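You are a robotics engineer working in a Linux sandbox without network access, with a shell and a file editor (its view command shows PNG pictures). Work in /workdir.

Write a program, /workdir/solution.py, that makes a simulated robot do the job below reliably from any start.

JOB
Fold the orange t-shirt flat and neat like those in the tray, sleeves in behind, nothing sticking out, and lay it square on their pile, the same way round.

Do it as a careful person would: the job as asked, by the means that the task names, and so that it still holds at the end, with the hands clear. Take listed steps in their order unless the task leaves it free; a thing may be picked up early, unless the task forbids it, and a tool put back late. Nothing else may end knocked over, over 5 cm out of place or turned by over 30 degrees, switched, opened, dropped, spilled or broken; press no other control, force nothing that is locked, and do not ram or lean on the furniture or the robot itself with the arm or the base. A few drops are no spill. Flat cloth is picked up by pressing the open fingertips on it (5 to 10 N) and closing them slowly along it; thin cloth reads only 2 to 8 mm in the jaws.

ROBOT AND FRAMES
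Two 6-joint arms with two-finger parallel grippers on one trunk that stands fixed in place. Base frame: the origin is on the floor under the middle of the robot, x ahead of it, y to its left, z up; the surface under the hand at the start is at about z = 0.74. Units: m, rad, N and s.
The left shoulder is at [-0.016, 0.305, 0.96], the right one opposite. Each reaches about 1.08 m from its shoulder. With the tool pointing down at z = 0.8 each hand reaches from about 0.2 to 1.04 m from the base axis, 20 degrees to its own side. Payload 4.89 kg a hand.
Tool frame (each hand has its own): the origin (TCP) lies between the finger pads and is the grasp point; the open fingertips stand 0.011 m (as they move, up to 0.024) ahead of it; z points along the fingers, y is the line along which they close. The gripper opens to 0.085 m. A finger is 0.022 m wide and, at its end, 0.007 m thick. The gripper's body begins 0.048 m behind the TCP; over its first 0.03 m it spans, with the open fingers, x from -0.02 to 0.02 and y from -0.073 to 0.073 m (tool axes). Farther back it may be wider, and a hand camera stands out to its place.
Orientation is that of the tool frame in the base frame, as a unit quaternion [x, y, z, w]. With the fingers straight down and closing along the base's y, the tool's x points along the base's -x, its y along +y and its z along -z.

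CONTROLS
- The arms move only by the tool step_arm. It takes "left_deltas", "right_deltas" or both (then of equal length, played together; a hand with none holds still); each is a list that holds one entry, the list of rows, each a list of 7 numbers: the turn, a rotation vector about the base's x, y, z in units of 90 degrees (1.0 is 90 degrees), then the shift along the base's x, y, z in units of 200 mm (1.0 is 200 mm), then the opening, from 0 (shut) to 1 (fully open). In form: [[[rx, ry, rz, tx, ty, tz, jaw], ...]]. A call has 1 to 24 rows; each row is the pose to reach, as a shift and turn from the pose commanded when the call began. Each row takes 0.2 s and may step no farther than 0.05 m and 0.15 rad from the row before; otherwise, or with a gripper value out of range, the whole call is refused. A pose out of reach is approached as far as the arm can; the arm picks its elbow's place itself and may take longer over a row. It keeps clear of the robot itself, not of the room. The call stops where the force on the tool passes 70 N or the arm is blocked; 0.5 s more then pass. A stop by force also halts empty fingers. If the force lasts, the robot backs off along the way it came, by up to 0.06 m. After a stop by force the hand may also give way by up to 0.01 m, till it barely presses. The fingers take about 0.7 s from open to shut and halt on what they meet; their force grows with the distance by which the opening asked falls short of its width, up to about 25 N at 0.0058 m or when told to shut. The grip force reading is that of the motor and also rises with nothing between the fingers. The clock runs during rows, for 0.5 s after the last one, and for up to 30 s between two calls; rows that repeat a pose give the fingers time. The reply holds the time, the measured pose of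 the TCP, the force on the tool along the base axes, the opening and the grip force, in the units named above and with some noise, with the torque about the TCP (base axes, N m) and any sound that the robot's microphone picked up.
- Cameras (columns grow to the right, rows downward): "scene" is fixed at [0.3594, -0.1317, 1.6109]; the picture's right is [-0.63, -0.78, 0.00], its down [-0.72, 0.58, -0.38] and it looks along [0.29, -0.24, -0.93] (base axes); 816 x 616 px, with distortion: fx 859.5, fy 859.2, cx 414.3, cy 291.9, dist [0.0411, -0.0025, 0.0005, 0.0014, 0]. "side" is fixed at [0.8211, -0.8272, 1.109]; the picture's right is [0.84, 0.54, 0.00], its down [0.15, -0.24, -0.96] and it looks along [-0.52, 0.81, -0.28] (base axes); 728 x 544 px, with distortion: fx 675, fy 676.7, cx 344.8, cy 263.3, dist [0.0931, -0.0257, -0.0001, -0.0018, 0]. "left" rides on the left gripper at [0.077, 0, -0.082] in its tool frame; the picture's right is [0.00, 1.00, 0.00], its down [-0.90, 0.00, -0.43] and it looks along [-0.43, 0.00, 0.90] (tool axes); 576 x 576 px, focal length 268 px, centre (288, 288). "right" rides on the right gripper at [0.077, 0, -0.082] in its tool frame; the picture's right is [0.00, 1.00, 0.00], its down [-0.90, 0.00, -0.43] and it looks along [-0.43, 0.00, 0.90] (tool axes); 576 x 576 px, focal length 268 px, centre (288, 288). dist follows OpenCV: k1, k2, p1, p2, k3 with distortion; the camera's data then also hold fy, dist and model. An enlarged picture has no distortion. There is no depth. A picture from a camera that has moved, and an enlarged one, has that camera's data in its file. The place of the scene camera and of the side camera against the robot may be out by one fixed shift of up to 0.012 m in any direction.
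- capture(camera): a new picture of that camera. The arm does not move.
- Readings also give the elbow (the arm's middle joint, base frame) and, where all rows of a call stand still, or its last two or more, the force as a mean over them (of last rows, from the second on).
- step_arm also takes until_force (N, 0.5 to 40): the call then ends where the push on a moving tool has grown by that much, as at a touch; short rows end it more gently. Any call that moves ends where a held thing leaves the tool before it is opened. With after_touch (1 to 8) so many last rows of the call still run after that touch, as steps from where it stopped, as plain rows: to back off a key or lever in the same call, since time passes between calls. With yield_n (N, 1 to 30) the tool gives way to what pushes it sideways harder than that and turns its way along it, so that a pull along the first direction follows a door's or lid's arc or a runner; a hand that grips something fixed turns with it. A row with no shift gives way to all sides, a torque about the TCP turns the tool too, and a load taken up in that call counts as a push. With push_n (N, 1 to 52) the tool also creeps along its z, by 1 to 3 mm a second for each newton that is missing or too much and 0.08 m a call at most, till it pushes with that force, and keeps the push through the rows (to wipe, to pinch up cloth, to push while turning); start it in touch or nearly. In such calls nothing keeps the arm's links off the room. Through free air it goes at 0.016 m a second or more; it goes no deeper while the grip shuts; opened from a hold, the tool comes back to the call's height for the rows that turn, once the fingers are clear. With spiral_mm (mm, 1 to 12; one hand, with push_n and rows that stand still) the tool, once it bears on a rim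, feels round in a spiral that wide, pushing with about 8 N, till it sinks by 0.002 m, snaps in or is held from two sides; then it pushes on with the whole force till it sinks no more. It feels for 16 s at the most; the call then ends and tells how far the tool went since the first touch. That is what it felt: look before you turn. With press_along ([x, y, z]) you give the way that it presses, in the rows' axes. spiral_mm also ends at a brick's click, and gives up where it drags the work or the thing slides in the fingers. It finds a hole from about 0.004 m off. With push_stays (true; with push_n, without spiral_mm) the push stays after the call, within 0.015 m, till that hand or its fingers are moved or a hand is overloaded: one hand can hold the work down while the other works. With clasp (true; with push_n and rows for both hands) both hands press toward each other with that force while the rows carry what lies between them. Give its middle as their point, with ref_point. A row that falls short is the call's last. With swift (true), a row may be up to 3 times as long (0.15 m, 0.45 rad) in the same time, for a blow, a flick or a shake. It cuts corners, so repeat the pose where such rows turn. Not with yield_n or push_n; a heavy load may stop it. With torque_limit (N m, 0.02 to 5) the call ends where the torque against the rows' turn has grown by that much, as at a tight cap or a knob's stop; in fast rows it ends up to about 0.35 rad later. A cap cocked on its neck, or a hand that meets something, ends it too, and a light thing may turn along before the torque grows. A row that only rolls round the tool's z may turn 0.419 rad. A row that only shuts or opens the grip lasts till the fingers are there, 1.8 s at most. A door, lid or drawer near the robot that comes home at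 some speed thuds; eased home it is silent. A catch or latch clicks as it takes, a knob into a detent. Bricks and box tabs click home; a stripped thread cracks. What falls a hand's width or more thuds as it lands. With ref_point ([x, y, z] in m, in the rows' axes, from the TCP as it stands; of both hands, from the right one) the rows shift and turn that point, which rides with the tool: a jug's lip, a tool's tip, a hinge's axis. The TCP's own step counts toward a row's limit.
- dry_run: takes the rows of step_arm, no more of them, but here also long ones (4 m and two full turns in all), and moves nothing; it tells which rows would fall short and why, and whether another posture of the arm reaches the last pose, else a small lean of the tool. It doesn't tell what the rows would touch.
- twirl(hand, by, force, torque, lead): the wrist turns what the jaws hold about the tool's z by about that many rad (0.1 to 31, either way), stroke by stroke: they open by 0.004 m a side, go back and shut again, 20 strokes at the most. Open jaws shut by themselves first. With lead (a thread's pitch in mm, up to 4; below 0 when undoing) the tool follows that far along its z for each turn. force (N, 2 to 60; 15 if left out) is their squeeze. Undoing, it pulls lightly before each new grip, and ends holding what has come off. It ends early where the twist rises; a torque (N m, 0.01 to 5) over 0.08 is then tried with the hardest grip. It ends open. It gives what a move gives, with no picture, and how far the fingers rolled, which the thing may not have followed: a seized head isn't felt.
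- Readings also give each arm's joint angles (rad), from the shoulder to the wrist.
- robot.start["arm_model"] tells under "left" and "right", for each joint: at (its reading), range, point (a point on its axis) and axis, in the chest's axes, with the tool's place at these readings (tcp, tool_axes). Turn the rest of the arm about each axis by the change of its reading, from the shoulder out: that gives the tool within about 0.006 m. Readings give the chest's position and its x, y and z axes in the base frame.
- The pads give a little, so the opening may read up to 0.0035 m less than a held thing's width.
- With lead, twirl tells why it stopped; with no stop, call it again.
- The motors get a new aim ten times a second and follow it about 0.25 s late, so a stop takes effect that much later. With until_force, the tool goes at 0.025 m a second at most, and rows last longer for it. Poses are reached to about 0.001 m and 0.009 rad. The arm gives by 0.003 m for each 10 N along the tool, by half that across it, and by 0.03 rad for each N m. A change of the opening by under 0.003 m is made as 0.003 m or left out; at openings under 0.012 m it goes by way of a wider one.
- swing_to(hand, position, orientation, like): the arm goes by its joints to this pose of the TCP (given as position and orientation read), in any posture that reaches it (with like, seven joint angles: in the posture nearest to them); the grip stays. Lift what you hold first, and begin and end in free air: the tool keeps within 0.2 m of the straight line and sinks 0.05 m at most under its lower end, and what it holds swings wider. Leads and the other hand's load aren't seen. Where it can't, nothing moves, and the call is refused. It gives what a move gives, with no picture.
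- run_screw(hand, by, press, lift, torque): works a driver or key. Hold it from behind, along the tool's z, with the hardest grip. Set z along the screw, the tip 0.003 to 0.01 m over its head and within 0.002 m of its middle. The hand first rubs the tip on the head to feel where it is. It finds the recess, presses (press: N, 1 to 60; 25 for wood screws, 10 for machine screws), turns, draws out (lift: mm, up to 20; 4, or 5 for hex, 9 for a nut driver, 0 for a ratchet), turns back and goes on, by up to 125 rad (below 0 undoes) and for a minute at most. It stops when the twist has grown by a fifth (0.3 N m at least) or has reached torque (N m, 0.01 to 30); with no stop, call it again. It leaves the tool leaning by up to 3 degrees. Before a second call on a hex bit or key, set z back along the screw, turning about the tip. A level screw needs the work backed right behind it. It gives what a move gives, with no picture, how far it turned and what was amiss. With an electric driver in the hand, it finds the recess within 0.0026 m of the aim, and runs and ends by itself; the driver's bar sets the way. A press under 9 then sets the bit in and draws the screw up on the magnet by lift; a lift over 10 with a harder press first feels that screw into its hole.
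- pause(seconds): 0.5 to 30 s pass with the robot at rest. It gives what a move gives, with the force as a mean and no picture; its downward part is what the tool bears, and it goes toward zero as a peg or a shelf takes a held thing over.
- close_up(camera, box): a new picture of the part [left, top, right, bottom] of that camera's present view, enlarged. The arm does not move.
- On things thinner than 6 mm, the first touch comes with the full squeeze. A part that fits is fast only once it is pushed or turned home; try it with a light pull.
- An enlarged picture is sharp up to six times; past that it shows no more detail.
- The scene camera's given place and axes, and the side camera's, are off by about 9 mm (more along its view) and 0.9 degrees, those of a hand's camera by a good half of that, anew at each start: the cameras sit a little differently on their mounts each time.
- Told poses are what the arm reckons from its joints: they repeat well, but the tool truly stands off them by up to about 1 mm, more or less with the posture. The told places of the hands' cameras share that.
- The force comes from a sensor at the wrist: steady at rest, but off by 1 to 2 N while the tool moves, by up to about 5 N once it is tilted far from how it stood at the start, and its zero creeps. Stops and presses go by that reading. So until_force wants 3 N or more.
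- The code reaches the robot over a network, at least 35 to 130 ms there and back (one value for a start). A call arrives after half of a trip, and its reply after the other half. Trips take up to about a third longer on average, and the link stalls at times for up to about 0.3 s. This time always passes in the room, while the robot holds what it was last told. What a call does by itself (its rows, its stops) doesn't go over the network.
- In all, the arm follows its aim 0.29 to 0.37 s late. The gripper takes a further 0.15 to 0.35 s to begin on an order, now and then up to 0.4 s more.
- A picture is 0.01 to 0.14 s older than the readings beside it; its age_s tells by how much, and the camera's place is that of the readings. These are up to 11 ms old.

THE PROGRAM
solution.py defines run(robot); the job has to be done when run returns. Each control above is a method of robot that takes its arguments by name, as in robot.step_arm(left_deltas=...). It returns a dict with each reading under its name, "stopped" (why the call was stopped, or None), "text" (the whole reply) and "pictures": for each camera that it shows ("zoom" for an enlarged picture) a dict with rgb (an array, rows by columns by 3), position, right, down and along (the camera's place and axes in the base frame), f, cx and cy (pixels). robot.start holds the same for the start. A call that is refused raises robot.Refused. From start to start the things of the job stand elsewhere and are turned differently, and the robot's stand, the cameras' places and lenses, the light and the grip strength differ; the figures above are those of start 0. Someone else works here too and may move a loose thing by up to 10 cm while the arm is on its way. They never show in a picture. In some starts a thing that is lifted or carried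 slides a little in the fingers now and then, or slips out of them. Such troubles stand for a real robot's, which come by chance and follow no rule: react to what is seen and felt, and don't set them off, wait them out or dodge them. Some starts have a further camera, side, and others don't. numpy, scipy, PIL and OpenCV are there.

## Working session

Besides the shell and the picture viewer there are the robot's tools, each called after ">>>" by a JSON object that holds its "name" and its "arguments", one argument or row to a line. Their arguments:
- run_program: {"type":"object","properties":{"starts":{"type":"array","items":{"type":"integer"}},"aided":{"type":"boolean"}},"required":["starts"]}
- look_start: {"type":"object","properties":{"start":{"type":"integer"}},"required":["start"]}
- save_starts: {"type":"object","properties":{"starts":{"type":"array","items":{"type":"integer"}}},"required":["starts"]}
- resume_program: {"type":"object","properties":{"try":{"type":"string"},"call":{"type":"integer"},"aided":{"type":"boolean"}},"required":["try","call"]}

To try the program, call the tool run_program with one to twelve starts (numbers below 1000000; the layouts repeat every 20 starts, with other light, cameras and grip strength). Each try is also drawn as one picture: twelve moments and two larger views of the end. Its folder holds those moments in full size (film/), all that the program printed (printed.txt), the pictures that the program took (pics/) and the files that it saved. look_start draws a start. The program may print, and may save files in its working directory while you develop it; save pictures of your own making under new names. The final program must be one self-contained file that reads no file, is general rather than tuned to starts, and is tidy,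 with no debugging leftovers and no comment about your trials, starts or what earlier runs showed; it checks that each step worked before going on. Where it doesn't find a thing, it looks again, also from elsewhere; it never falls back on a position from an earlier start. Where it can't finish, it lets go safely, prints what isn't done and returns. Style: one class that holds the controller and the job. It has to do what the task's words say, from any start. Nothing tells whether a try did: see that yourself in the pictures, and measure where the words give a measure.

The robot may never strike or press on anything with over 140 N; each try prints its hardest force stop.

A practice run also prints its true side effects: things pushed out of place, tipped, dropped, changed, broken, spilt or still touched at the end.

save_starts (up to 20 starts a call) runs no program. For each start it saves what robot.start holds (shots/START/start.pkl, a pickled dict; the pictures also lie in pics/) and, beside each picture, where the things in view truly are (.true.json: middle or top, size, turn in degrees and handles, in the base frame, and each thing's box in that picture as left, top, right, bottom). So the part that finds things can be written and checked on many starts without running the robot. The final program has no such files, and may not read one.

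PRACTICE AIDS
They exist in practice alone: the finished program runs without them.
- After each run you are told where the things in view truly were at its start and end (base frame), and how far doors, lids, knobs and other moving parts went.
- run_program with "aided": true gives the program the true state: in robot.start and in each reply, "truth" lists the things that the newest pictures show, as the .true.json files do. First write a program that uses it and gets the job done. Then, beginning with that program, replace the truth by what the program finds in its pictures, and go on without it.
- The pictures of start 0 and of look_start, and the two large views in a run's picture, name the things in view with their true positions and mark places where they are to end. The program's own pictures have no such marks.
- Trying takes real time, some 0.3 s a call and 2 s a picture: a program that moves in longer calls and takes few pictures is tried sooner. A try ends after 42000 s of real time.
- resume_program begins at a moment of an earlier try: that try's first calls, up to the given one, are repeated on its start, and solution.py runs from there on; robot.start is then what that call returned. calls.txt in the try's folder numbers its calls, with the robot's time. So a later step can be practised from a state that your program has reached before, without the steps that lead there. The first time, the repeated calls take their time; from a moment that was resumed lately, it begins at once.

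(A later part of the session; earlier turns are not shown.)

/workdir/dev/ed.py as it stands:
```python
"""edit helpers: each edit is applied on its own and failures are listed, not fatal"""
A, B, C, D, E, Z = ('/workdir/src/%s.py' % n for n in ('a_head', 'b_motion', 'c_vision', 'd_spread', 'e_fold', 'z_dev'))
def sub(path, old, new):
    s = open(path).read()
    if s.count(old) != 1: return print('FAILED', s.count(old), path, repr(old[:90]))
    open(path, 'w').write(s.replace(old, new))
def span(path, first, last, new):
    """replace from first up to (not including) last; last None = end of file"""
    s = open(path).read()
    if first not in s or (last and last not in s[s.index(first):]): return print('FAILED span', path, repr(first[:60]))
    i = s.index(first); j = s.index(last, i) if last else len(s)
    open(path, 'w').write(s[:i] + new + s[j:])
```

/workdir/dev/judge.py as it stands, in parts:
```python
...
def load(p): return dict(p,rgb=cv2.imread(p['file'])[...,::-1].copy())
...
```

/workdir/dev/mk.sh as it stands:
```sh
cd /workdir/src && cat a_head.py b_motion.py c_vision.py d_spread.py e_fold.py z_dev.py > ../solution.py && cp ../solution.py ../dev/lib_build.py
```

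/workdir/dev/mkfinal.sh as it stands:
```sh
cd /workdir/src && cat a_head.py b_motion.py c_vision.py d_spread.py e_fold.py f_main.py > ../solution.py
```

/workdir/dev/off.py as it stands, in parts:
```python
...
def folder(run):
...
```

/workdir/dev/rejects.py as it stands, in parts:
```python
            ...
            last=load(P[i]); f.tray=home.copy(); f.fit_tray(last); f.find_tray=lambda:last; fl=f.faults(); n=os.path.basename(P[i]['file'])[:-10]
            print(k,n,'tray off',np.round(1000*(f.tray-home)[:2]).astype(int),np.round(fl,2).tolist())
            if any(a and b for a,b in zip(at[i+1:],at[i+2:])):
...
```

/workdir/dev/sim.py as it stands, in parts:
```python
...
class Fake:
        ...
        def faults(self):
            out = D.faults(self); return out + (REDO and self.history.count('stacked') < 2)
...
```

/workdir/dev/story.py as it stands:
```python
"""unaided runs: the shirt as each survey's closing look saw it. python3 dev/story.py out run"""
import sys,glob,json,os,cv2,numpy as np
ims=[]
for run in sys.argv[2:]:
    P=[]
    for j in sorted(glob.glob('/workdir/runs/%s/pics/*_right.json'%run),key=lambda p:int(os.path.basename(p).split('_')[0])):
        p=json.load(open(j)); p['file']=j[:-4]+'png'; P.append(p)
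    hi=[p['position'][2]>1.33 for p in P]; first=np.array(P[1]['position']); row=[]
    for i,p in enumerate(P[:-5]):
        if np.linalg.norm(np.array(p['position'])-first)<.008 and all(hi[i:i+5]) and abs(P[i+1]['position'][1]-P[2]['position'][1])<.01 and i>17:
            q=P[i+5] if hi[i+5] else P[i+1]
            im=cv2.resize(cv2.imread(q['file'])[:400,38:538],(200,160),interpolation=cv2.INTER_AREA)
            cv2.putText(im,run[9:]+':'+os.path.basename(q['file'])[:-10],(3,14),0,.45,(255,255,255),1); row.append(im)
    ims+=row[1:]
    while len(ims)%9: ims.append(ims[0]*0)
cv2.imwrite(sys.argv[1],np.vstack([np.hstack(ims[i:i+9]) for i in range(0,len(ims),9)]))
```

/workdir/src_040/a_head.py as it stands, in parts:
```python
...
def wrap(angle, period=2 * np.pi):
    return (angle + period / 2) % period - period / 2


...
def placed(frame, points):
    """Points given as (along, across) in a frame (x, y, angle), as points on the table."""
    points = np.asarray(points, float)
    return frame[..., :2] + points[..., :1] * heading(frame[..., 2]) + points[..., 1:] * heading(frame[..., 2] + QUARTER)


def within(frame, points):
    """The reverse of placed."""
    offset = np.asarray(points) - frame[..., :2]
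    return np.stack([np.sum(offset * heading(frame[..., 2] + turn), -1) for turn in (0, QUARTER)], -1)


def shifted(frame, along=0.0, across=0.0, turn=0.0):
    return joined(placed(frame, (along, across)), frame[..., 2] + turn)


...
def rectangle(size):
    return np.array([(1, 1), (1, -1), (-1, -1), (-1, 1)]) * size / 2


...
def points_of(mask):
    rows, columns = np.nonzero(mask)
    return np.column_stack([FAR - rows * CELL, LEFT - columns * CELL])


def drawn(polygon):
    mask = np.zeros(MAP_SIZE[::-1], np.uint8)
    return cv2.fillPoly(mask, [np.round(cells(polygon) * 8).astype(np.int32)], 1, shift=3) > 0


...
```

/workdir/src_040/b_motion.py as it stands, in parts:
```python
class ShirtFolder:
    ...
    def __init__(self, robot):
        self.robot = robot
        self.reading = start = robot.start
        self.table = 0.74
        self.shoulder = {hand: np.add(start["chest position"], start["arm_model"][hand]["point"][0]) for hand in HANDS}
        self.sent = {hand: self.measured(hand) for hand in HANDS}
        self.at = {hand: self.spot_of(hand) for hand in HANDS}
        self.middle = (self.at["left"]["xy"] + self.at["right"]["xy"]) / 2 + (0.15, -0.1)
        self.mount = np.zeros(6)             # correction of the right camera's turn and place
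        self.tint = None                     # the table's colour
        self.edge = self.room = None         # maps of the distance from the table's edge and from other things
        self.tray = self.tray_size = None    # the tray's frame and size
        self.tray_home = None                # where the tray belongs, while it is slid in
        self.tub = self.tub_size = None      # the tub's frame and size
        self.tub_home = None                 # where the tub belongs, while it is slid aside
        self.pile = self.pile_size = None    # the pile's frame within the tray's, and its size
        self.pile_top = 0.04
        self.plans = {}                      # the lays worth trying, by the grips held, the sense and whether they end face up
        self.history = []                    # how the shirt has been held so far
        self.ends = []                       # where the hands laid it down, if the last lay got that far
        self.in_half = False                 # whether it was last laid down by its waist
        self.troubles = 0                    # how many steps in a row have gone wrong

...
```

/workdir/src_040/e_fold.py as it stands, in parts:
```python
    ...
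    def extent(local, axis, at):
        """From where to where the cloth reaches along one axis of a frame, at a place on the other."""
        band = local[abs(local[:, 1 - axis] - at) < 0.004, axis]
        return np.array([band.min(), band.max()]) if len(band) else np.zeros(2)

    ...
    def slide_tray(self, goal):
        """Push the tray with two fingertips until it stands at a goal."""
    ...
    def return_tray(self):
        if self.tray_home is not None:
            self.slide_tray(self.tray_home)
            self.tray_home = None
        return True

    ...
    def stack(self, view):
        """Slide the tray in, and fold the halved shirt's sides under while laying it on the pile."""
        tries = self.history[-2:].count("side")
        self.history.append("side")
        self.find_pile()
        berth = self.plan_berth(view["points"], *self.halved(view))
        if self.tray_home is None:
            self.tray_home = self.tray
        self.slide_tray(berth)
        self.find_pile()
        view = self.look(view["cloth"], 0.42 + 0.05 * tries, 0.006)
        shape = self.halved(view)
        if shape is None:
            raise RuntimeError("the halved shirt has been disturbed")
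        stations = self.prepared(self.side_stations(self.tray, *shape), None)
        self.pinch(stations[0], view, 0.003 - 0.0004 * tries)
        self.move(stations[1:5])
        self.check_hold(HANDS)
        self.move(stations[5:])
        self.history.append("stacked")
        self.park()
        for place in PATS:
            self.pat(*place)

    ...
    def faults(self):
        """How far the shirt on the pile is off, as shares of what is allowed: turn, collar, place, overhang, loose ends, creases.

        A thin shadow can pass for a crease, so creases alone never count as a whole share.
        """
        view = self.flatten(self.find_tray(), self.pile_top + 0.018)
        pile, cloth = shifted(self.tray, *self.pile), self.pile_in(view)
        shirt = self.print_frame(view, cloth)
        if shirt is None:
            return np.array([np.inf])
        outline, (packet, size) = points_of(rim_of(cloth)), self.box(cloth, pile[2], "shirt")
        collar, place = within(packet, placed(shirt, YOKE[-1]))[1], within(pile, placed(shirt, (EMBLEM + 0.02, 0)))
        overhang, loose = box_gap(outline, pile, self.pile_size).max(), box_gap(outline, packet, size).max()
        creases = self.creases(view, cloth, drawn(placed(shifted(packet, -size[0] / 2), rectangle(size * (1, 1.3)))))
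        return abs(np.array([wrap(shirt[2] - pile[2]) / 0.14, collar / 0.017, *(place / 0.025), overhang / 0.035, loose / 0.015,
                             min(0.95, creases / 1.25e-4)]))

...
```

```bash
cd /workdir && PYTHONPATH=dev:$PYTHONPATH python3 - <<'E'
from ed import *
sub(A,'''        self.tray_home = None                # where the tray belongs, while it is slid in
''','''        self.tray_home = None                # where the tray belongs, while it is slid in
        self.tray_short = np.zeros(3)        # how far short of there it was last left
''')
sub(E,'''            self.slide_tray(self.tray_home)
            self.tray_home = None
''','''            self.slide_tray(self.tray_home)
            self.tray_home, self.tray_short = None, self.tray_home - self.tray
''')
sub(E,'''            self.tray_home = self.tray
        self.slide_tray(berth)''','''            self.tray_home = self.tray + self.tray_short
        self.slide_tray(berth)''')
sub(E,'''turn, collar, place, overhang, loose ends, creases.''','''turn, collar, place, overhang, loose ends, bulges, creases.''')
sub(E,'''        creases = self.creases(view, cloth, drawn(placed(shifted(packet, -size[0] / 2), rectangle(size * (1, 1.3)))))
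        return abs(np.array([wrap(shirt[2] - pile[2]) / 0.14, collar / 0.017, *(place / 0.025), overhang / 0.035, loose / 0.015,
                             min(0.95, creases / 1.25e-4)]))''','''        local = within(packet, points_of(cloth))
        sides = np.array([self.extent(local, 1, u) * (-1, 1) for u in np.arange(-0.1, 0.101, 0.004)])
        bulge = np.max(sides - np.median(sides, axis=0))
        creases = self.creases(view, cloth, drawn(placed(shifted(packet, -size[0] / 2), rectangle(size * (1, 1.3)))))
        return abs(np.array([wrap(shirt[2] - pile[2]) / 0.14, collar / 0.017, *(place / 0.025), overhang / 0.035, loose / 0.015,
                             bulge / 0.012, min(0.95, creases / 1.25e-4)]))''')
E
diff -r src src_040; sh dev/mk.sh; cd dev; cat > t24.py <<'E'
from why import *
D=pickle.load(open('/workdir/dev/reviews.pkl','rb')); f=folder('039_start460'); f.at['right']['jaw']=1; out=[]
for d in D:
    vars(f).update(d['state']); f.find_tray=lambda:d['pic']; fl=f.faults(); out.append((round(float(fl.max()),2),int(fl.argmax()),d['name']))
print(sorted(out)[::-1][:22]); print(len(out),sum(o[0]<.8 for o in out))
E
python3 t24.py; cat simall.sh; grep -n -i "tray" fake.py sim.py | head -30
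```

```text
FAILED 0 /workdir/src/a_head.py '        self.tray_home = None                # where the tray belongs, while it is slid in'
diff -r src/e_fold.py src_040/e_fold.py
169c169
<             self.tray_home, self.tray_short = None, self.tray_home - self.tray
---
>             self.tray_home = None
212c212
<             self.tray_home = self.tray + self.tray_short
---
>             self.tray_home = self.tray
242c242
<         """How far the shirt on the pile is off, as shares of what is allowed: turn, collar, place, overhang, loose ends, bulges, creases.
---
>         """How far the shirt on the pile is off, as shares of what is allowed: turn, collar, place, overhang, loose ends, creases.
254,256d253
<         local = within(packet, points_of(cloth))
<         sides = np.array([self.extent(local, 1, u) * (-1, 1) for u in np.arange(-0.1, 0.101, 0.004)])
<         bulge = np.max(sides - np.median(sides, axis=0))
259c256
<                              bulge / 0.012, min(0.95, creases / 1.25e-4)]))
---
>                              min(0.95, creases / 1.25e-4)]))
[(inf, 0, '505:359'), (1.5, 6, '123456:751'), (1.39, 6, '345670:268'), (1.38, 6, '9012:432'), (1.1, 6, '451:139'), (1.03, 6, '123456:524'), (0.95, 7, '473:91'), (0.95, 7, '468:112'), (0.94, 5, '123456:342'), (0.92, 1, '404038:517'), (0.89, 2, '431:95'), (0.89, 1, '449:87'), (0.88, 5, '404038:359'), (0.8, 5, '441:122'), (0.74, 4, '462:176'), (0.72, 6, '503:368'), (0.69, 5, '430:95'), (0.67, 7, '123456:1038'), (0.67, 5, '506:368'), (0.66, 5, '422:118'), (0.64, 5, '714280:317'), (0.63, 5, '52714:267')]
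70 56
cd /workdir; o=${1:-0}
(timeout 560 python3 dev/sim.py $(seq $o 2 $((o+19))) > /tmp/a.txt 2>&1 &  timeout 560 python3 dev/sim.py $(seq $((o+1)) 2 $((o+19))) > /tmp/b.txt 2>&1; wait); cat /tmp/a.txt /tmp/b.txt | sort -n | sed 's/shoulder/sh/g' | cut -c1-330
sim.py:28:        self.tray = S.ShirtFolder.box(m['tray'], 0.0, 'tray')[0]; self.home = self.tray.copy(); self.shirt = [(disc(heap(k), 0.1), OR)]; self.worst = {}; self.packet = []
sim.py:32:        im[self.top] = (135, 145, 130); rim = np.zeros_like(im); tub = S.drawn(S.placed(self.tub, rect(.3, .23))); im[tub] = rim[tub] = (101, 140, 200); im[S.drawn(S.placed(self.tray, rect(.32, .27)))] = (200, 170, 115)
sim.py:34:        top = np.zeros_like(im); top[S.drawn(S.placed(self.tray, rect(.244, .215)))] = OR
sim.py:35:        for poly, col in printed(S.shifted(self.tray, -.345)): top[S.drawn(poly)] = col
sim.py:47:            ground = 0.81 if S.box_gap(pos[:2], self.tray, np.array([.22, .2])) < 0 else 0.764
sim.py:113:        def find_tray(self):
sim.py:114:            if getattr(self, 'pushed', False): fake.tray = self.tray.copy(); self.pushed = False; fake.story.append('push')
sim.py:115:            return D.find_tray(self)
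sim.py:134:        print(k, 't %.0f cpu %.0f' % (f.s['time'], time.time() - t), *f.story[:14], f.worst or '', tr[:4] or '', np.round(f.tray - f.home, 3), flush=True)
```

```bash
cd /workdir && grep -n "self.tray_home = None  " src/*.py; PYTHONPATH=dev:$PYTHONPATH python3 - <<'E'
from ed import *
sub(B,'''        self.tray_home = None                # where the tray belongs, while it is slid in
''','''        self.tray_home = None                # where the tray belongs, while it is slid in
        self.tray_short = np.zeros(3)        # how far short of there it was last left
''')
E
grep -n "tray_short" src/*.py; sh dev/mk.sh; sed -n 100,140p dev/sim.py | cut -c1-260
```

```text
src/b_motion.py:21:        self.tray_home = None                # where the tray belongs, while it is slid in
src/b_motion.py:22:        self.tray_short = np.zeros(3)        # how far short of there it was last left
src/e_fold.py:169:            self.tray_home, self.tray_short = None, self.tray_home - self.tray
src/e_fold.py:212:            self.tray_home = self.tray + self.tray_short
                    fake.shirt[0] = (S.placed(fake.frame, S.mirrored([(.24, 0), (.24, .175), (.27, .18), (.3, .21), (.38, .2)] + S.YOKE)), OR)
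            fake.story.append('%s%s%s%.0f(%.1f)' % (name.replace(' and ', '+'), note, '' if name == 'ends' else '^' if fake.up else '_', np.degrees(S.wrap(f[2])), self.cost))
        def fit_shirt(self, view):
            D.fit_shirt(self, view); im, top, _ = fake.draw(); im = np.where(top[..., :1] > 0, top, im)[..., ::-1].copy()
            for h, col in (('left', (0, 0, 255)), ('right', (0, 160, 0))):
                for r in (.31, .926, 1.05): cv2.circle(im, tuple(S.cells(self.shoulder[h][:2]).astype(int).tolist()), int(r / S.CELL), col, 1)
            cv2.putText(im, '%s %s' % (self.number, fake.story[-1].replace('shoulder', 'sh') if fake.story else ''), (10, 130), 0, 1.3, (0, 0, 0), 3)
            cv2.imwrite('s%02d.jpg' % len(glob.glob('s*.jpg')), im[90:580, 50:780])
            if self.history[-1:] == ['ends']: fake.frame, fake.up = view['frame'], rng.random() < .5
        def move(self, stations, **options):
            out = D.move(self, stations, **options)
            if len(stations) == 7 and stations[0].get('right', {}).get('h') == -0.008: self.pushed = True
            return out
        def find_tray(self):
            if getattr(self, 'pushed', False): fake.tray = self.tray.copy(); self.pushed = False; fake.story.append('push')
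            return D.find_tray(self)
        def stack(self, view):
            D.stack(self, view); fake.shirt = []; fake.story.append('STACKED')
        def faults(self):
            out = D.faults(self); return out + (REDO and self.history.count('stacked') < 2)
        def release(self, hands):
            D.release(self, hands)
            if self.tub is not None and S.length_of(self.tub[:2] - fake.tub[:2]) > 0.02: fake.tub = self.tub.copy(); fake.story.append('tub')
        def open_up(self, view):
            if self.history.count("tips") > 1 + REDO: raise SystemError("loop")
            D.open_up(self, view)
        def __init__(self, robot): fake.dev = self; D.__init__(self, robot)
    return T
if __name__ == '__main__':
    D0 = S.Dev
    for k in map(int, sys.argv[1:]):
        os.makedirs(f'/tmp/f_start{k}', exist_ok=True); os.chdir(f'/tmp/f_start{k}'); t = time.time(); os.system('rm -f s*.jpg')
        f = Fake(k % 20); f.story = []; S.Dev = D0; S.Dev = script(f, np.random.default_rng(k)); S.print = lambda *a, **kw: print(*a, **kw) if kw or 'CRASH' in a else None; S.run(f)
        tr = [l.split('TROUBLE')[1].strip() for l in open('log.txt') if 'TROUBLE' in l]
        print(k, 't %.0f cpu %.0f' % (f.s['time'], time.time() - t), *f.story[:14], f.worst or '', tr[:4] or '', np.round(f.tray - f.home, 3), flush=True)
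```

```bash
cd /workdir && sed -e 's/fake.tray = self.tray.copy(); self.pushed = False/fake.tray = self.tray + (0, 0.008, 0); self.pushed = False/' -e "s/(REDO and self.history.count('stacked') < 2)/(self.history.count('stacked') < 4)/" -e 's/> 1 + REDO/> 9/' -e 's/\*f.story\[:14\]/f.story.count("STACKED")/' dev/sim.py > dev/sim_drift.py && (timeout 560 python3 dev/sim_drift.py 16 > /tmp/a.txt 2>&1 & timeout 560 python3 dev/sim_drift.py 3 > /tmp/b.txt 2>&1; wait); cat /tmp/a.txt /tmp/b.txt | cut -c1-250; grep SLID /tmp/f_start16/log.txt | grep -v SLIDE
```

```text
16 t 520 cpu 183 1  ['long BUG Traceback (most recent call last):', 'long BUG Traceback (most recent call last):', 'long BUG Traceback (most recent call last):', 'long BUG Traceback (most recent call last):'] [-0.001  0.008  0.001]
3 t 545 cpu 181 1  ['long BUG Traceback (most recent call last):', 'long BUG Traceback (most recent call last):', 'long BUG Traceback (most recent call last):', 'long BUG Traceback (most recent call last):'] [-0.     0.008  0.004]
[ 229.4    43] SLID [ 0.619 -0.414 -0.437]
[ 291.8    45] SLID [ 0.57  -0.846  0.05 ]
```

```bash
cd /workdir && grep -m1 -A14 "BUG" /tmp/f_start16/log.txt | cut -c1-200; sed -n 60,99p dev/sim.py | cut -c1-230; grep -n REDO dev/*.py | head
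```

```text
[ 388.4    69] TROUBLE long BUG Traceback (most recent call last):
  File "/workdir/solution.py", line 1399, in persist
    if step():
       ~~~~^^
  File "/workdir/solution.py", line 1484, in advance
    return super().advance()
           ~~~~~~~~~~~~~~~^^
  File "/workdir/solution.py", line 1360, in advance
    self.spread(view)
    ~~~~~~~~~~~^^^^^^
  File "/workdir/solution.py", line 1053, in spread
    lay = self.best_lay(options)
  File "/workdir/dev/sim_drift.py", line 83, in best_lay
    if len(self.history) > 8 + 12 * REDO: raise SystemError('long')
                                          ^^^^^^^^^^^^^^^^^^^^^^^^^
        gap = (S.length_of(a[:, None] - b) - ra[:, None] - rb)[:-1, :-1].min()
        if gap < 0.0: self.worst['gap', self.dev.calls + 1] = round(float(gap), 3)
        self.s['time'] += 0.2 * n + 0.8
        return dict(self.s)
    def capture(self, camera):
        if camera not in S.HANDS: return dict(pictures={camera: self.start['pictures'][camera]})
        R = Rot.from_quat(self.s[camera + '_orientation']); e = np.array(self.s[camera + '_position']) + R.apply([0.077, 0, -0.082])
        p = dict(position=e, right=R.apply([0, 1, 0]), down=R.apply([-.903, 0, -.4295]), along=R.apply([-.4295, 0, .903]), f=267.6, cx=288., cy=288.)
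        out = None
        for im, z in zip(self.draw(), (0.743, 0.786, 0.825)):
            H = np.array([[p['f'], 0, 287.5], [0, p['f'], 287.5], [0, 0, 1]]) @ np.array([p['right'], p['down'], p['along']]) @ [[0, -S.CELL, S.FAR - e[0]], [-S.CELL, 0, S.LEFT - e[1]], [0, 0, z - e[2]]]
            w = cv2.warpPerspective(im, H, (576, 576)); out = w if out is None else np.where(w[..., :1] > 100, w, out)
        return dict(pictures={camera: dict(p, rgb=np.clip(out + np.random.normal(0, 1.5, out.shape), 0, 255).astype(np.uint8))})
    def pause(self, seconds): return dict(self.s)
REDO = int(os.environ.get('REDO', 0))
def script(fake, rng):
    D = S.Dev; D.save = False
    class T(D):
        def draw_out(self, hand, start, end, low):
            D.draw_out(self, hand, start, end, low)
            fake.shirt = [(S.placed(S.joined(end, S.bearing(start - end)), [(0, 0), (.3, .07), (.43, 0), (.25, -.07)]), OR)]
        cost = 0
        def best_lay(self, options):
            if len(self.history) > 8 + 12 * REDO: raise SystemError('long')
            return D.best_lay(self, options)
        def lay(self, name, hold, end, sense, *rest):
            last = self.history[-1]; D.lay(self, name, hold, end, sense, *rest); name = 'apex' if last == 'ends' else name.replace('waist and ', ''); f = S.shifted(end, 0, 0, sense * S.QUARTER); note = ''
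            if name == 'ends': fake.shirt = [(S.placed(f, [(0, .25), (0, -.25), (-.08, -.2), (-.27, 0), (-.1, .2)]), OR)]
            elif name == 'apex':
                kind, fake.up = rng.choice(['hem', 'hem', 'side', 'edis']), rng.random() < .5
                fake.frame = {'hem': S.shifted(f, .02, 0, np.pi), 'side': S.shifted(f, -.16, .2, -np.pi / 2), 'edis': S.shifted(f, -.16, -.2, np.pi / 2)}[kind]
                fake.shirt = tee(fake.frame, fake.up); note = kind
            else:
                line = S.between(*(S.within(fake.frame, hold['spots'][h]['xy']) for h in ('right', 'left')))
                reaches = S.within(line, S.mirrored(S.BODY))[:, 1]; bulk = np.sign(reaches[abs(reaches).argmax()])
                if name == 'waist': bulk = np.sign(S.within(line, (.4, 0))[1])
                flip = sense == bulk; fake.up = fake.up != flip
                pts = S.placed(end, S.within(line, [(0, 0), (1, 0)]) * (1, -1 if flip else 1))
                fake.frame = S.joined(pts[0], S.bearing(pts[1] - pts[0])); fake.shirt = tee(fake.frame, fake.up)
                if name == 'waist':
dev/fuzz.py:21:import sim; sim.REDO = 5
dev/lib_build.py:1421:LIMIT = 9000; REDO = ()
dev/lib_build.py:1508:        return self.neat_on_pile() + (self.number in REDO and 'off' not in self.history)
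dev/sim.py:74:REDO = int(os.environ.get('REDO', 0))
dev/sim.py:83:            if len(self.history) > 8 + 12 * REDO: raise SystemError('long')
dev/sim.py:119:            out = D.faults(self); return out + (REDO and self.history.count('stacked') < 2)
dev/sim.py:124:            if self.history.count("tips") > 1 + REDO: raise SystemError("loop")
dev/sim_drift.py:74:REDO = int(os.environ.get('REDO', 0))
dev/sim_drift.py:83:            if len(self.history) > 8 + 12 * REDO: raise SystemError('long')
dev/t18.py:10:            v=next(x for x in ms[i+2:] if x['cam']=='right'); f.tray=v['tray']; feed(f,[v['n']]*3); x=f.faults(); out.append('%.2f(%d)%s'%(x.max(),x.argmax(),' REDO'*int(x.max()>=.8)))
```

```bash
cd /workdir && (REDO=5 timeout 560 python3 dev/sim_drift.py 16 > /tmp/a.txt 2>&1 & REDO=5 timeout 560 python3 dev/sim_drift.py 3 > /tmp/b.txt 2>&1; wait); cat /tmp/a.txt /tmp/b.txt | cut -c1-250; grep SLID /tmp/f_start16/log.txt | grep -v SLIDE
sh dev/mkfinal.sh && python3 -m py_compile solution.py && diff solution.py dev/final_040.py | grep -c '^[<>]'; rm -rf src_042; cp -r src src_042; cp solution.py dev/final_042.py
```

```text
16 t 1151 cpu 196 4   [-0.001  0.008  0.001]
3 t 1095 cpu 172 4   [-0.     0.008  0.005]
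[ 229.8    37] SLID [ 0.619 -0.414 -0.437]
[ 292.2    39] SLID [ 0.57  -0.846  0.05 ]
[ 504.4    89] SLID [ 0.619 -0.39  -0.433]
[ 566.8    91] SLID [ 0.57  -0.846  0.05 ]
[ 779.2   142] SLID [ 0.654 -0.396 -0.433]
[ 841.6   143] SLID [ 0.57  -0.846  0.05 ]
[1056.0   193] SLID [ 0.615 -0.42  -0.431]
[1117.6   195] SLID [ 0.57  -0.846  0.049]
12
```

>>> {"name": "run_program", "arguments": {
  "starts": [183756,642918,27392,850135,466077,92841,731204,318566,5927,560489,204873,978319],
  "aided": false
}}

```text
start 183756: the program ran to its end; ended at 565 s after 296 calls; force stops 0; side effects: none; picture: runs/042_start183756/film.png
truly, at the start (base frame, m): orange t-shirt middle [0.629, -0.41, 0.775], its own corners (two of the hem, then the upper outer ends) [[0.548, -0.406, 0.742], [0.624, -0.387, 0.741], [0.645, -0.508, 0.741], [0.568, -0.337, 0.743]], the middle of its top edge [0.72, -0.463, 0.741], 17% lying open
truly, at the end (base frame, m): orange t-shirt middle [0.562, -0.853, 0.8], its own corners (two of the hem, then the upper outer ends) [[0.677, -0.799, 0.788], [0.674, -0.867, 0.788], [0.565, -0.824, 0.787], [0.595, -0.8, 0.8]], the middle of its top edge [0.672, -0.852, 0.803], 29% lying open; folded club shirt middle [0.576, -0.852, 0.776], turned -86.0 degrees

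start 642918: the program ran to its end; ended at 654 s after 334 calls; force stops 0; side effects: none; picture: runs/042_start642918/film.png
truly, at the start (base frame, m): orange t-shirt middle [0.579, -0.41, 0.775], its own corners (two of the hem, then the upper outer ends) [[0.498, -0.405, 0.742], [0.574, -0.387, 0.741], [0.596, -0.508, 0.741], [0.518, -0.337, 0.743]], the middle of its top edge [0.67, -0.463, 0.741], 17% lying open; wash tub middle [0.895, -0.113, 0.782], turned -71.0 degrees; folded club shirt middle [0.537, -0.777, 0.776], turned -96.0 degrees
truly, at the end (base frame, m): orange t-shirt middle [0.53, -0.779, 0.799], its own corners (two of the hem, then the upper outer ends) [[0.646, -0.757, 0.788], [0.625, -0.794, 0.788], [0.546, -0.747, 0.787], [0.555, -0.821, 0.798]], the middle of its top edge [0.659, -0.787, 0.793], 29% lying open; folded club shirt middle [0.536, -0.772, 0.776], turned -97.0 degrees; folded club shirt middle [0.533, -0.786, 0.755], turned -99.0 degrees; shirt tray middle [0.534, -0.779, 0.747], turned -98.0 degrees

start 27392: the program ran to its end; ended at 629 s after 319 calls; force stops 0; side effects: none; picture: runs/042_start27392/film.png
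truly, at the start (base frame, m): orange t-shirt middle [0.561, -0.33, 0.775], its own corners (two of the hem, then the upper outer ends) [[0.642, -0.335, 0.742], [0.566, -0.353, 0.741], [0.544, -0.232, 0.741], [0.622, -0.403, 0.743]], the middle of its top edge [0.47, -0.277, 0.741], 17% lying open; folded club shirt middle [0.532, -0.772, 0.776], turned -103.0 degrees; folded club shirt middle [0.528, -0.783, 0.755], turned -106.0 degrees; shirt tray middle [0.529, -0.778, 0.747], turned -104.0 degrees
truly, at the end (base frame, m): orange t-shirt middle [0.525, -0.773, 0.798], its own corners (two of the hem, then the upper outer ends) [[0.662, -0.745, 0.786], [0.625, -0.798, 0.788], [0.545, -0.736, 0.79], [0.53, -0.82, 0.796]], the middle of its top edge [0.642, -0.797, 0.795], 28% lying open; folded club shirt middle [0.533, -0.77, 0.776], turned -103.0 degrees; folded club shirt middle [0.529, -0.781, 0.755], turned -106.0 degrees; shirt tray middle [0.53, -0.776, 0.747], turned -104.0 degrees

start 850135: the program ran to its end; ended at 580 s after 296 calls; force stops 0; side effects: none; picture: runs/042_start850135/film.png
truly, at the start (base frame, m): orange t-shirt middle [0.579, -0.36, 0.775], its own corners (two of the hem, then the upper outer ends) [[0.498, -0.356, 0.742], [0.574, -0.337, 0.741], [0.595, -0.458, 0.741], [0.518, -0.287, 0.743]], the middle of its top edge [0.67, -0.413, 0.741], 17% lying open; folded club shirt middle [0.534, -0.818, 0.776], turned -92.0 degrees; folded club shirt middle [0.531, -0.829, 0.755], turned -95.0 degrees
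truly, at the end (base frame, m): orange t-shirt middle [0.528, -0.818, 0.797], its own corners (two of the hem, then the upper outer ends) [[0.654, -0.789, 0.788], [0.643, -0.851, 0.788], [0.528, -0.778, 0.787], [0.546, -0.851, 0.795]], the middle of its top edge [0.645, -0.817, 0.794], 28% lying open; folded club shirt middle [0.536, -0.813, 0.776], turned -92.0 degrees; folded club shirt middle [0.533, -0.823, 0.755], turned -95.0 degrees; shirt tray middle [0.535, -0.819, 0.747], turned -93.0 degrees

start 466077: the program ran to its end; ended at 705 s after 365 calls; force stops 0; side effects: none; picture: runs/042_start466077/film.png
truly, at the start (base frame, m): orange t-shirt middle [0.561, -0.38, 0.775], its own corners (two of the hem, then the upper outer ends) [[0.642, -0.385, 0.742], [0.566, -0.403, 0.741], [0.544, -0.282, 0.741], [0.622, -0.453, 0.743]], the middle of its top edge [0.47, -0.327, 0.741], 17% lying open; wash tub middle [0.864, -0.027, 0.782], turned -89.0 degrees
truly, at the end (base frame, m): orange t-shirt middle [0.558, -0.769, 0.798], its own corners (two of the hem, then the upper outer ends) [[0.686, -0.722, 0.786], [0.653, -0.763, 0.788], [0.577, -0.723, 0.787], [0.58, -0.804, 0.799]], the middle of its top edge [0.684, -0.764, 0.798], 28% lying open; folded club shirt middle [0.563, -0.767, 0.776], turned -88.0 degrees; folded club shirt middle [0.561, -0.774, 0.755], turned -91.0 degrees; shirt tray middle [0.562, -0.774, 0.747], turned -89.0 degrees

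start 92841: the program ran to its end; ended at 735 s after 387 calls; force stops 0; side effects: none; picture: runs/042_start92841/film.png
truly, at the start (base frame, m): orange t-shirt middle [0.461, -0.33, 0.775], its own corners (two of the hem, then the upper outer ends) [[0.542, -0.335, 0.742], [0.466, -0.353, 0.741], [0.444, -0.232, 0.741], [0.522, -0.403, 0.743]], the middle of its top edge [0.37, -0.277, 0.741], 17% lying open; folded club shirt middle [0.432, -0.684, 0.776], turned -75.0 degrees; wash tub middle [0.741, -0.009, 0.782], turned -106.0 degrees; folded club shirt middle [0.434, -0.686, 0.755], turned -77.0 degrees; shirt tray middle [0.432, -0.691, 0.747], turned -76.0 degrees
truly, at the end (base frame, m): orange t-shirt middle [0.422, -0.683, 0.797], its own corners (two of the hem, then the upper outer ends) [[0.532, -0.623, 0.788], [0.526, -0.675, 0.788], [0.426, -0.631, 0.787], [0.445, -0.72, 0.796]], the middle of its top edge [0.542, -0.652, 0.793], 28% lying open; folded club shirt middle [0.433, -0.678, 0.776], turned -75.0 degrees; shirt tray middle [0.433, -0.685, 0.747], turned -76.0 degrees
Trying again: the left hand holds too little cloth

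start 731204: the program ran to its end; ended at 1475 s after 715 calls; force stops 0; side effects: none; picture: runs/042_start731204/film.png
truly, at the start (base frame, m): orange t-shirt middle [0.611, -0.28, 0.775], its own corners (two of the hem, then the upper outer ends) [[0.692, -0.285, 0.742], [0.616, -0.303, 0.741], [0.594, -0.182, 0.741], [0.672, -0.353, 0.743]], the middle of its top edge [0.52, -0.227, 0.741], 17% lying open; folded club shirt middle [0.568, -0.695, 0.776], turned -84.0 degrees
truly, at the end (base frame, m): orange t-shirt middle [0.56, -0.694, 0.798], its own corners (two of the hem, then the upper outer ends) [[0.675, -0.654, 0.793], [0.669, -0.708, 0.788], [0.575, -0.655, 0.787], [0.58, -0.733, 0.8]], the middle of its top edge [0.684, -0.672, 0.801], 28% lying open; folded club shirt middle [0.567, -0.689, 0.776], turned -84.0 degrees; folded club shirt middle [0.569, -0.694, 0.755], turned -87.0 degrees; shirt tray middle [0.566, -0.696, 0.747], turned -86.0 degrees
Trying again: the left hand holds too little cloth
Trying again: the shirt has moved
Trying again: the right hand holds too little cloth

start 318566: the program ran to its end; ended at 1309 s after 644 calls; force stops 0; side effects: none; picture: runs/042_start318566/film.png
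truly, at the start (base frame, m): orange t-shirt middle [0.461, -0.43, 0.775], its own corners (two of the hem, then the upper outer ends) [[0.542, -0.435, 0.742], [0.466, -0.453, 0.741], [0.444, -0.332, 0.741], [0.522, -0.503, 0.743]], the middle of its top edge [0.37, -0.377, 0.741], 17% lying open; wash tub middle [0.767, -0.067, 0.782], turned -91.0 degrees; folded club shirt middle [0.424, -0.835, 0.776], turned -76.0 degrees; folded club shirt middle [0.427, -0.837, 0.755], turned -78.0 degrees; shirt tray middle [0.425, -0.842, 0.747], turned -77.0 degrees
truly, at the end (base frame, m): orange t-shirt middle [0.42, -0.835, 0.798], its own corners (two of the hem, then the upper outer ends) [[0.521, -0.769, 0.788], [0.538, -0.833, 0.788], [0.423, -0.789, 0.787], [0.44, -0.848, 0.799]], the middle of its top edge [0.539, -0.8, 0.798], 28% lying open; folded club shirt middle [0.424, -0.829, 0.776], turned -76.0 degrees; folded club shirt middle [0.427, -0.831, 0.755], turned -78.0 degrees; shirt tray middle [0.425, -0.836, 0.747], turned -77.0 degrees

start 5927: the program ran to its end; ended at 1139 s after 555 calls; force stops 0; side effects: none; picture: runs/042_start5927/film.png
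truly, at the start (base frame, m): orange t-shirt middle [0.661, -0.33, 0.775], its own corners (two of the hem, then the upper outer ends) [[0.742, -0.335, 0.742], [0.666, -0.353, 0.741], [0.644, -0.232, 0.741], [0.722, -0.403, 0.743]], the middle of its top edge [0.57, -0.277, 0.741], 17% lying open; folded club shirt middle [0.654, -0.756, 0.776], turned -101.0 degrees; folded club shirt middle [0.65, -0.769, 0.755], turned -104.0 degrees; shirt tray middle [0.651, -0.763, 0.747], turned -102.0 degrees
truly, at the end (base frame, m): orange t-shirt middle [0.646, -0.757, 0.798], its own corners (two of the hem, then the upper outer ends) [[0.783, -0.721, 0.783], [0.74, -0.795, 0.788], [0.678, -0.722, 0.787], [0.664, -0.797, 0.796]], the middle of its top edge [0.754, -0.776, 0.796], 28% lying open; folded club shirt middle [0.653, -0.751, 0.776], turned -102.0 degrees
Trying again: the right hand holds too little cloth

start 560489: the program ran to its end; ended at 934 s after 468 calls; force stops 0; side effects: none; picture: runs/042_start560489/film.png
truly, at the start (base frame, m): orange t-shirt middle [0.579, -0.36, 0.775], its own corners (two of the hem, then the upper outer ends) [[0.498, -0.356, 0.742], [0.574, -0.337, 0.741], [0.595, -0.458, 0.741], [0.518, -0.287, 0.743]], the middle of its top edge [0.67, -0.413, 0.741], 17% lying open; folded club shirt middle [0.529, -0.78, 0.776], turned -83.0 degrees; folded club shirt middle [0.531, -0.784, 0.755], turned -86.0 degrees; shirt tray middle [0.528, -0.787, 0.747], turned -85.0 degrees; wash tub middle [0.846, -0.039, 0.782], turned -98.0 degrees
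truly, at the end (base frame, m): orange t-shirt middle [0.52, -0.781, 0.798], its own corners (two of the hem, then the upper outer ends) [[0.63, -0.727, 0.795], [0.644, -0.816, 0.788], [0.512, -0.758, 0.788], [0.532, -0.808, 0.791]], the middle of its top edge [0.637, -0.754, 0.805], 28% lying open; folded club shirt middle [0.531, -0.774, 0.776], turned -83.0 degrees; folded club shirt middle [0.533, -0.777, 0.755], turned -86.0 degrees; shirt tray middle [0.53, -0.78, 0.747], turned -84.0 degrees

start 204873: the program ran to its end; ended at 609 s after 319 calls; force stops 0; side effects: none; picture: runs/042_start204873/film.png
truly, at the start (base frame, m): orange t-shirt middle [0.579, -0.36, 0.775], its own corners (two of the hem, then the upper outer ends) [[0.498, -0.355, 0.742], [0.574, -0.337, 0.741], [0.596, -0.458, 0.741], [0.518, -0.287, 0.743]], the middle of its top edge [0.67, -0.413, 0.741], 17% lying open; wash tub middle [0.852, -0.021, 0.782], turned -92.0 degrees; folded club shirt middle [0.561, -0.823, 0.776], turned -106.0 degrees; folded club shirt middle [0.557, -0.833, 0.755], turned -108.0 degrees; shirt tray middle [0.558, -0.829, 0.747], turned -107.0 degrees
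truly, at the end (base frame, m): orange t-shirt middle [0.558, -0.821, 0.799], its own corners (two of the hem, then the upper outer ends) [[0.688, -0.816, 0.788], [0.653, -0.862, 0.788], [0.576, -0.786, 0.787], [0.572, -0.852, 0.796]], the middle of its top edge [0.68, -0.853, 0.806], 28% lying open; folded club shirt middle [0.563, -0.816, 0.776], turned -106.0 degrees; folded club shirt middle [0.559, -0.825, 0.755], turned -108.0 degrees

start 978319: the program ran to its end; ended at 843 s after 426 calls; force stops 0; side effects: none; picture: runs/042_start978319/film.png
truly, at the start (base frame, m): orange t-shirt middle [0.579, -0.41, 0.775], its own corners (two of the hem, then the upper outer ends) [[0.498, -0.405, 0.742], [0.574, -0.387, 0.741], [0.596, -0.508, 0.741], [0.518, -0.337, 0.743]], the middle of its top edge [0.67, -0.463, 0.741], 17% lying open; folded club shirt middle [0.571, -0.869, 0.776], turned -95.0 degrees; folded club shirt middle [0.568, -0.882, 0.755], turned -97.0 degrees; shirt tray middle [0.569, -0.876, 0.747], turned -96.0 degrees
truly, at the end (base frame, m): orange t-shirt middle [0.567, -0.868, 0.8], its own corners (two of the hem, then the upper outer ends) [[0.685, -0.848, 0.788], [0.657, -0.881, 0.788], [0.58, -0.829, 0.787], [0.591, -0.909, 0.799]], the middle of its top edge [0.692, -0.876, 0.794], 28% lying open; folded club shirt middle [0.571, -0.862, 0.776], turned -95.0 degrees
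```

```bash
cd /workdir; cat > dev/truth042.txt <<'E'
183756 .576 -.852 -86  .562 -.853 .8  .672 -.852
642918 .536 -.772 -97  .53 -.779 .799  .659 -.787
27392 .533 -.77 -103  .525 -.773 .798  .642 -.797
850135 .536 -.813 -92  .528 -.818 .797  .645 -.817
466077 .563 -.767 -88  .558 -.769 .798  .684 -.764
92841 .433 -.678 -75  .422 -.683 .797  .542 -.652
731204 .567 -.689 -84  .56 -.694 .798  .684 -.672
318566 .424 -.829 -76  .42 -.835 .798  .539 -.8
5927 .653 -.751 -102  .646 -.757 .798  .754 -.776
560489 .531 -.774 -83  .52 -.781 .798  .637 -.754
204873 .563 -.816 -106  .558 -.821 .799  .68 -.853
978319 .571 -.862 -95  .567 -.868 .8  .692 -.876
E
python3 dev/judge.py view/j042.png dev/truth042.txt $(for k in $(cut -d' ' -f1 dev/truth042.txt); do echo 042_start$k; done)
sed -i 's/^            print(k,n,/            if len(fl)>1 and fl[4]<.12: continue\n            print(k,n,/' dev/rejects.py; cd dev; python3 rejects.py ../view/r042.png $(cd ../runs; ls -d 042*); cd ..; python3 dev/story.py view/s042.png 042_start731204 042_start318566 042_start5927 042_start560489
```

```text
183756   pile seen-true [-2, -3] middle [-14, 0] neck [96, -7] size [236, 209] edges [-4, 3, -4, 4] turn -1.4 faults [0.05, 0.14, 0.17, 0.01, 0.35, 0.28, 0.41, 0.0]
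642918   pile seen-true [-4, -4] middle [-5, -8] neck [124, 0] size [249, 207] edges [5, 8, -8, 5] turn -0.0 faults [0.15, 0.19, 0.23, 0.07, 0.52, 0.28, 0.17, 0.35]
27392   pile seen-true [-2, -2] middle [-7, -5] neck [112, -2] size [238, 204] edges [4, 2, -6, -1] turn -0.9 faults [0.11, 0.29, 0.1, 0.14, 0.44, 0.51, 0.25, 0.03]
850135   pile seen-true [-2, -2] middle [-8, -5] neck [109, 0] size [238, 208] edges [2, -1, -7, 7] turn -2.0 faults [0.03, 0.01, 0.12, 0.11, 0.43, 0.43, 0.34, 0.0]
466077   pile seen-true [-2, -1] middle [-5, -2] neck [121, -1] size [241, 205] edges [10, -1, 2, -3] turn -1.3 faults [0.03, 0.04, 0.28, 0.14, 0.56, 0.48, 0.59, 0.0]
92841   pile seen-true [-4, -1] middle [-12, -2] neck [112, -3] size [238, 206] edges [0, 6, -5, -1] turn 0.2 faults [0.23, 0.15, 0.14, 0.04, 0.4, 0.59, 0.2, 0.0]
731204   pile seen-true [-1, -1] middle [-7, -4] neck [118, 5] size [242, 209] edges [5, 0, -4, 2] turn -0.8 faults [0.16, 0.21, 0.18, 0.09, 0.48, 0.42, 0.18, 0.0]
318566   pile seen-true [-3, -2] middle [-5, -5] neck [119, 0] size [239, 206] edges [6, 2, -7, 2] turn 0.3 faults [0.21, 0.04, 0.18, 0.0, 0.59, 0.49, 0.12, 0.1]
5927   pile seen-true [-3, -5] middle [-6, -7] neck [104, -3] size [237, 206] edges [3, -2, -10, 10] turn -0.2 faults [0.15, 0.26, 0.35, 0.07, 0.4, 0.39, 0.56, 0.0]
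560489   pile seen-true [-2, -1] middle [-12, -6] neck [108, 7] size [232, 216] edges [0, 3, -3, 15] turn -0.3 faults [0.19, 0.13, 0.04, 0.1, 0.67, 0.81, 0.46, 0.0]
204873   pile seen-true [-3, -2] middle [-3, -6] neck [123, -3] size [241, 206] edges [8, -1, -7, 2] turn 1.2 faults [0.27, 0.29, 0.07, 0.08, 0.56, 0.41, 0.18, 0.0]
978319   pile seen-true [-3, -2] middle [-3, -6] neck [122, -3] size [240, 206] edges [11, 1, -4, 7] turn 1.2 faults [0.33, 0.22, 0.42, 0.1, 0.67, 0.65, 0.38, 0.0]
183756 317 tray off [-1  6] [0.05, 0.14, 0.17, 0.01, 0.35, 0.28, 0.41, 0.0]
204873 342 tray off [2 8] [0.27, 0.29, 0.07, 0.08, 0.56, 0.41, 0.18, 0.0]
27392 343 tray off [2 2] [0.11, 0.29, 0.1, 0.14, 0.44, 0.51, 0.25, 0.03]
318566 318 tray off [1 7] [0.44, 0.22, 0.33, 0.02, 0.45, 0.82, 0.24, 0.54]
318566 683 tray off [0 7] [0.21, 0.04, 0.18, 0.0, 0.59, 0.49, 0.12, 0.1]
466077 390 tray off [-1  6] [0.03, 0.04, 0.28, 0.14, 0.56, 0.48, 0.59, 0.0]
560489 268 tray off [2 7] [0.07, 0.1, 0.32, 0.07, 0.67, 0.34, 0.28, 0.95]
560489 500 tray off [2 7] [0.19, 0.13, 0.04, 0.1, 0.67, 0.81, 0.46, 0.0]
5927 436 tray off [-2  6] [inf]
5927 592 tray off [-1  6] [0.15, 0.26, 0.35, 0.07, 0.4, 0.39, 0.56, 0.0]
642918 359 tray off [-1  5] [0.15, 0.19, 0.23, 0.07, 0.52, 0.28, 0.17, 0.35]
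731204 269 tray off [-1  7] [0.31, 0.08, 0.34, 0.11, 0.68, 0.82, 0.9, 0.16]
731204 556 tray off [-1  7] [0.52, 0.29, 0.33, 0.01, 0.56, 1.1, 1.46, 0.29]
731204 756 tray off [-1  7] [0.16, 0.21, 0.18, 0.09, 0.48, 0.42, 0.18, 0.0]
850135 318 tray off [2 6] [0.03, 0.01, 0.12, 0.11, 0.43, 0.43, 0.34, 0.0]
92841 414 tray off [1 6] [0.23, 0.15, 0.14, 0.04, 0.4, 0.59, 0.2, 0.0]
978319 456 tray off [0 8] [0.33, 0.22, 0.42, 0.1, 0.67, 0.65, 0.38, 0.0]
```

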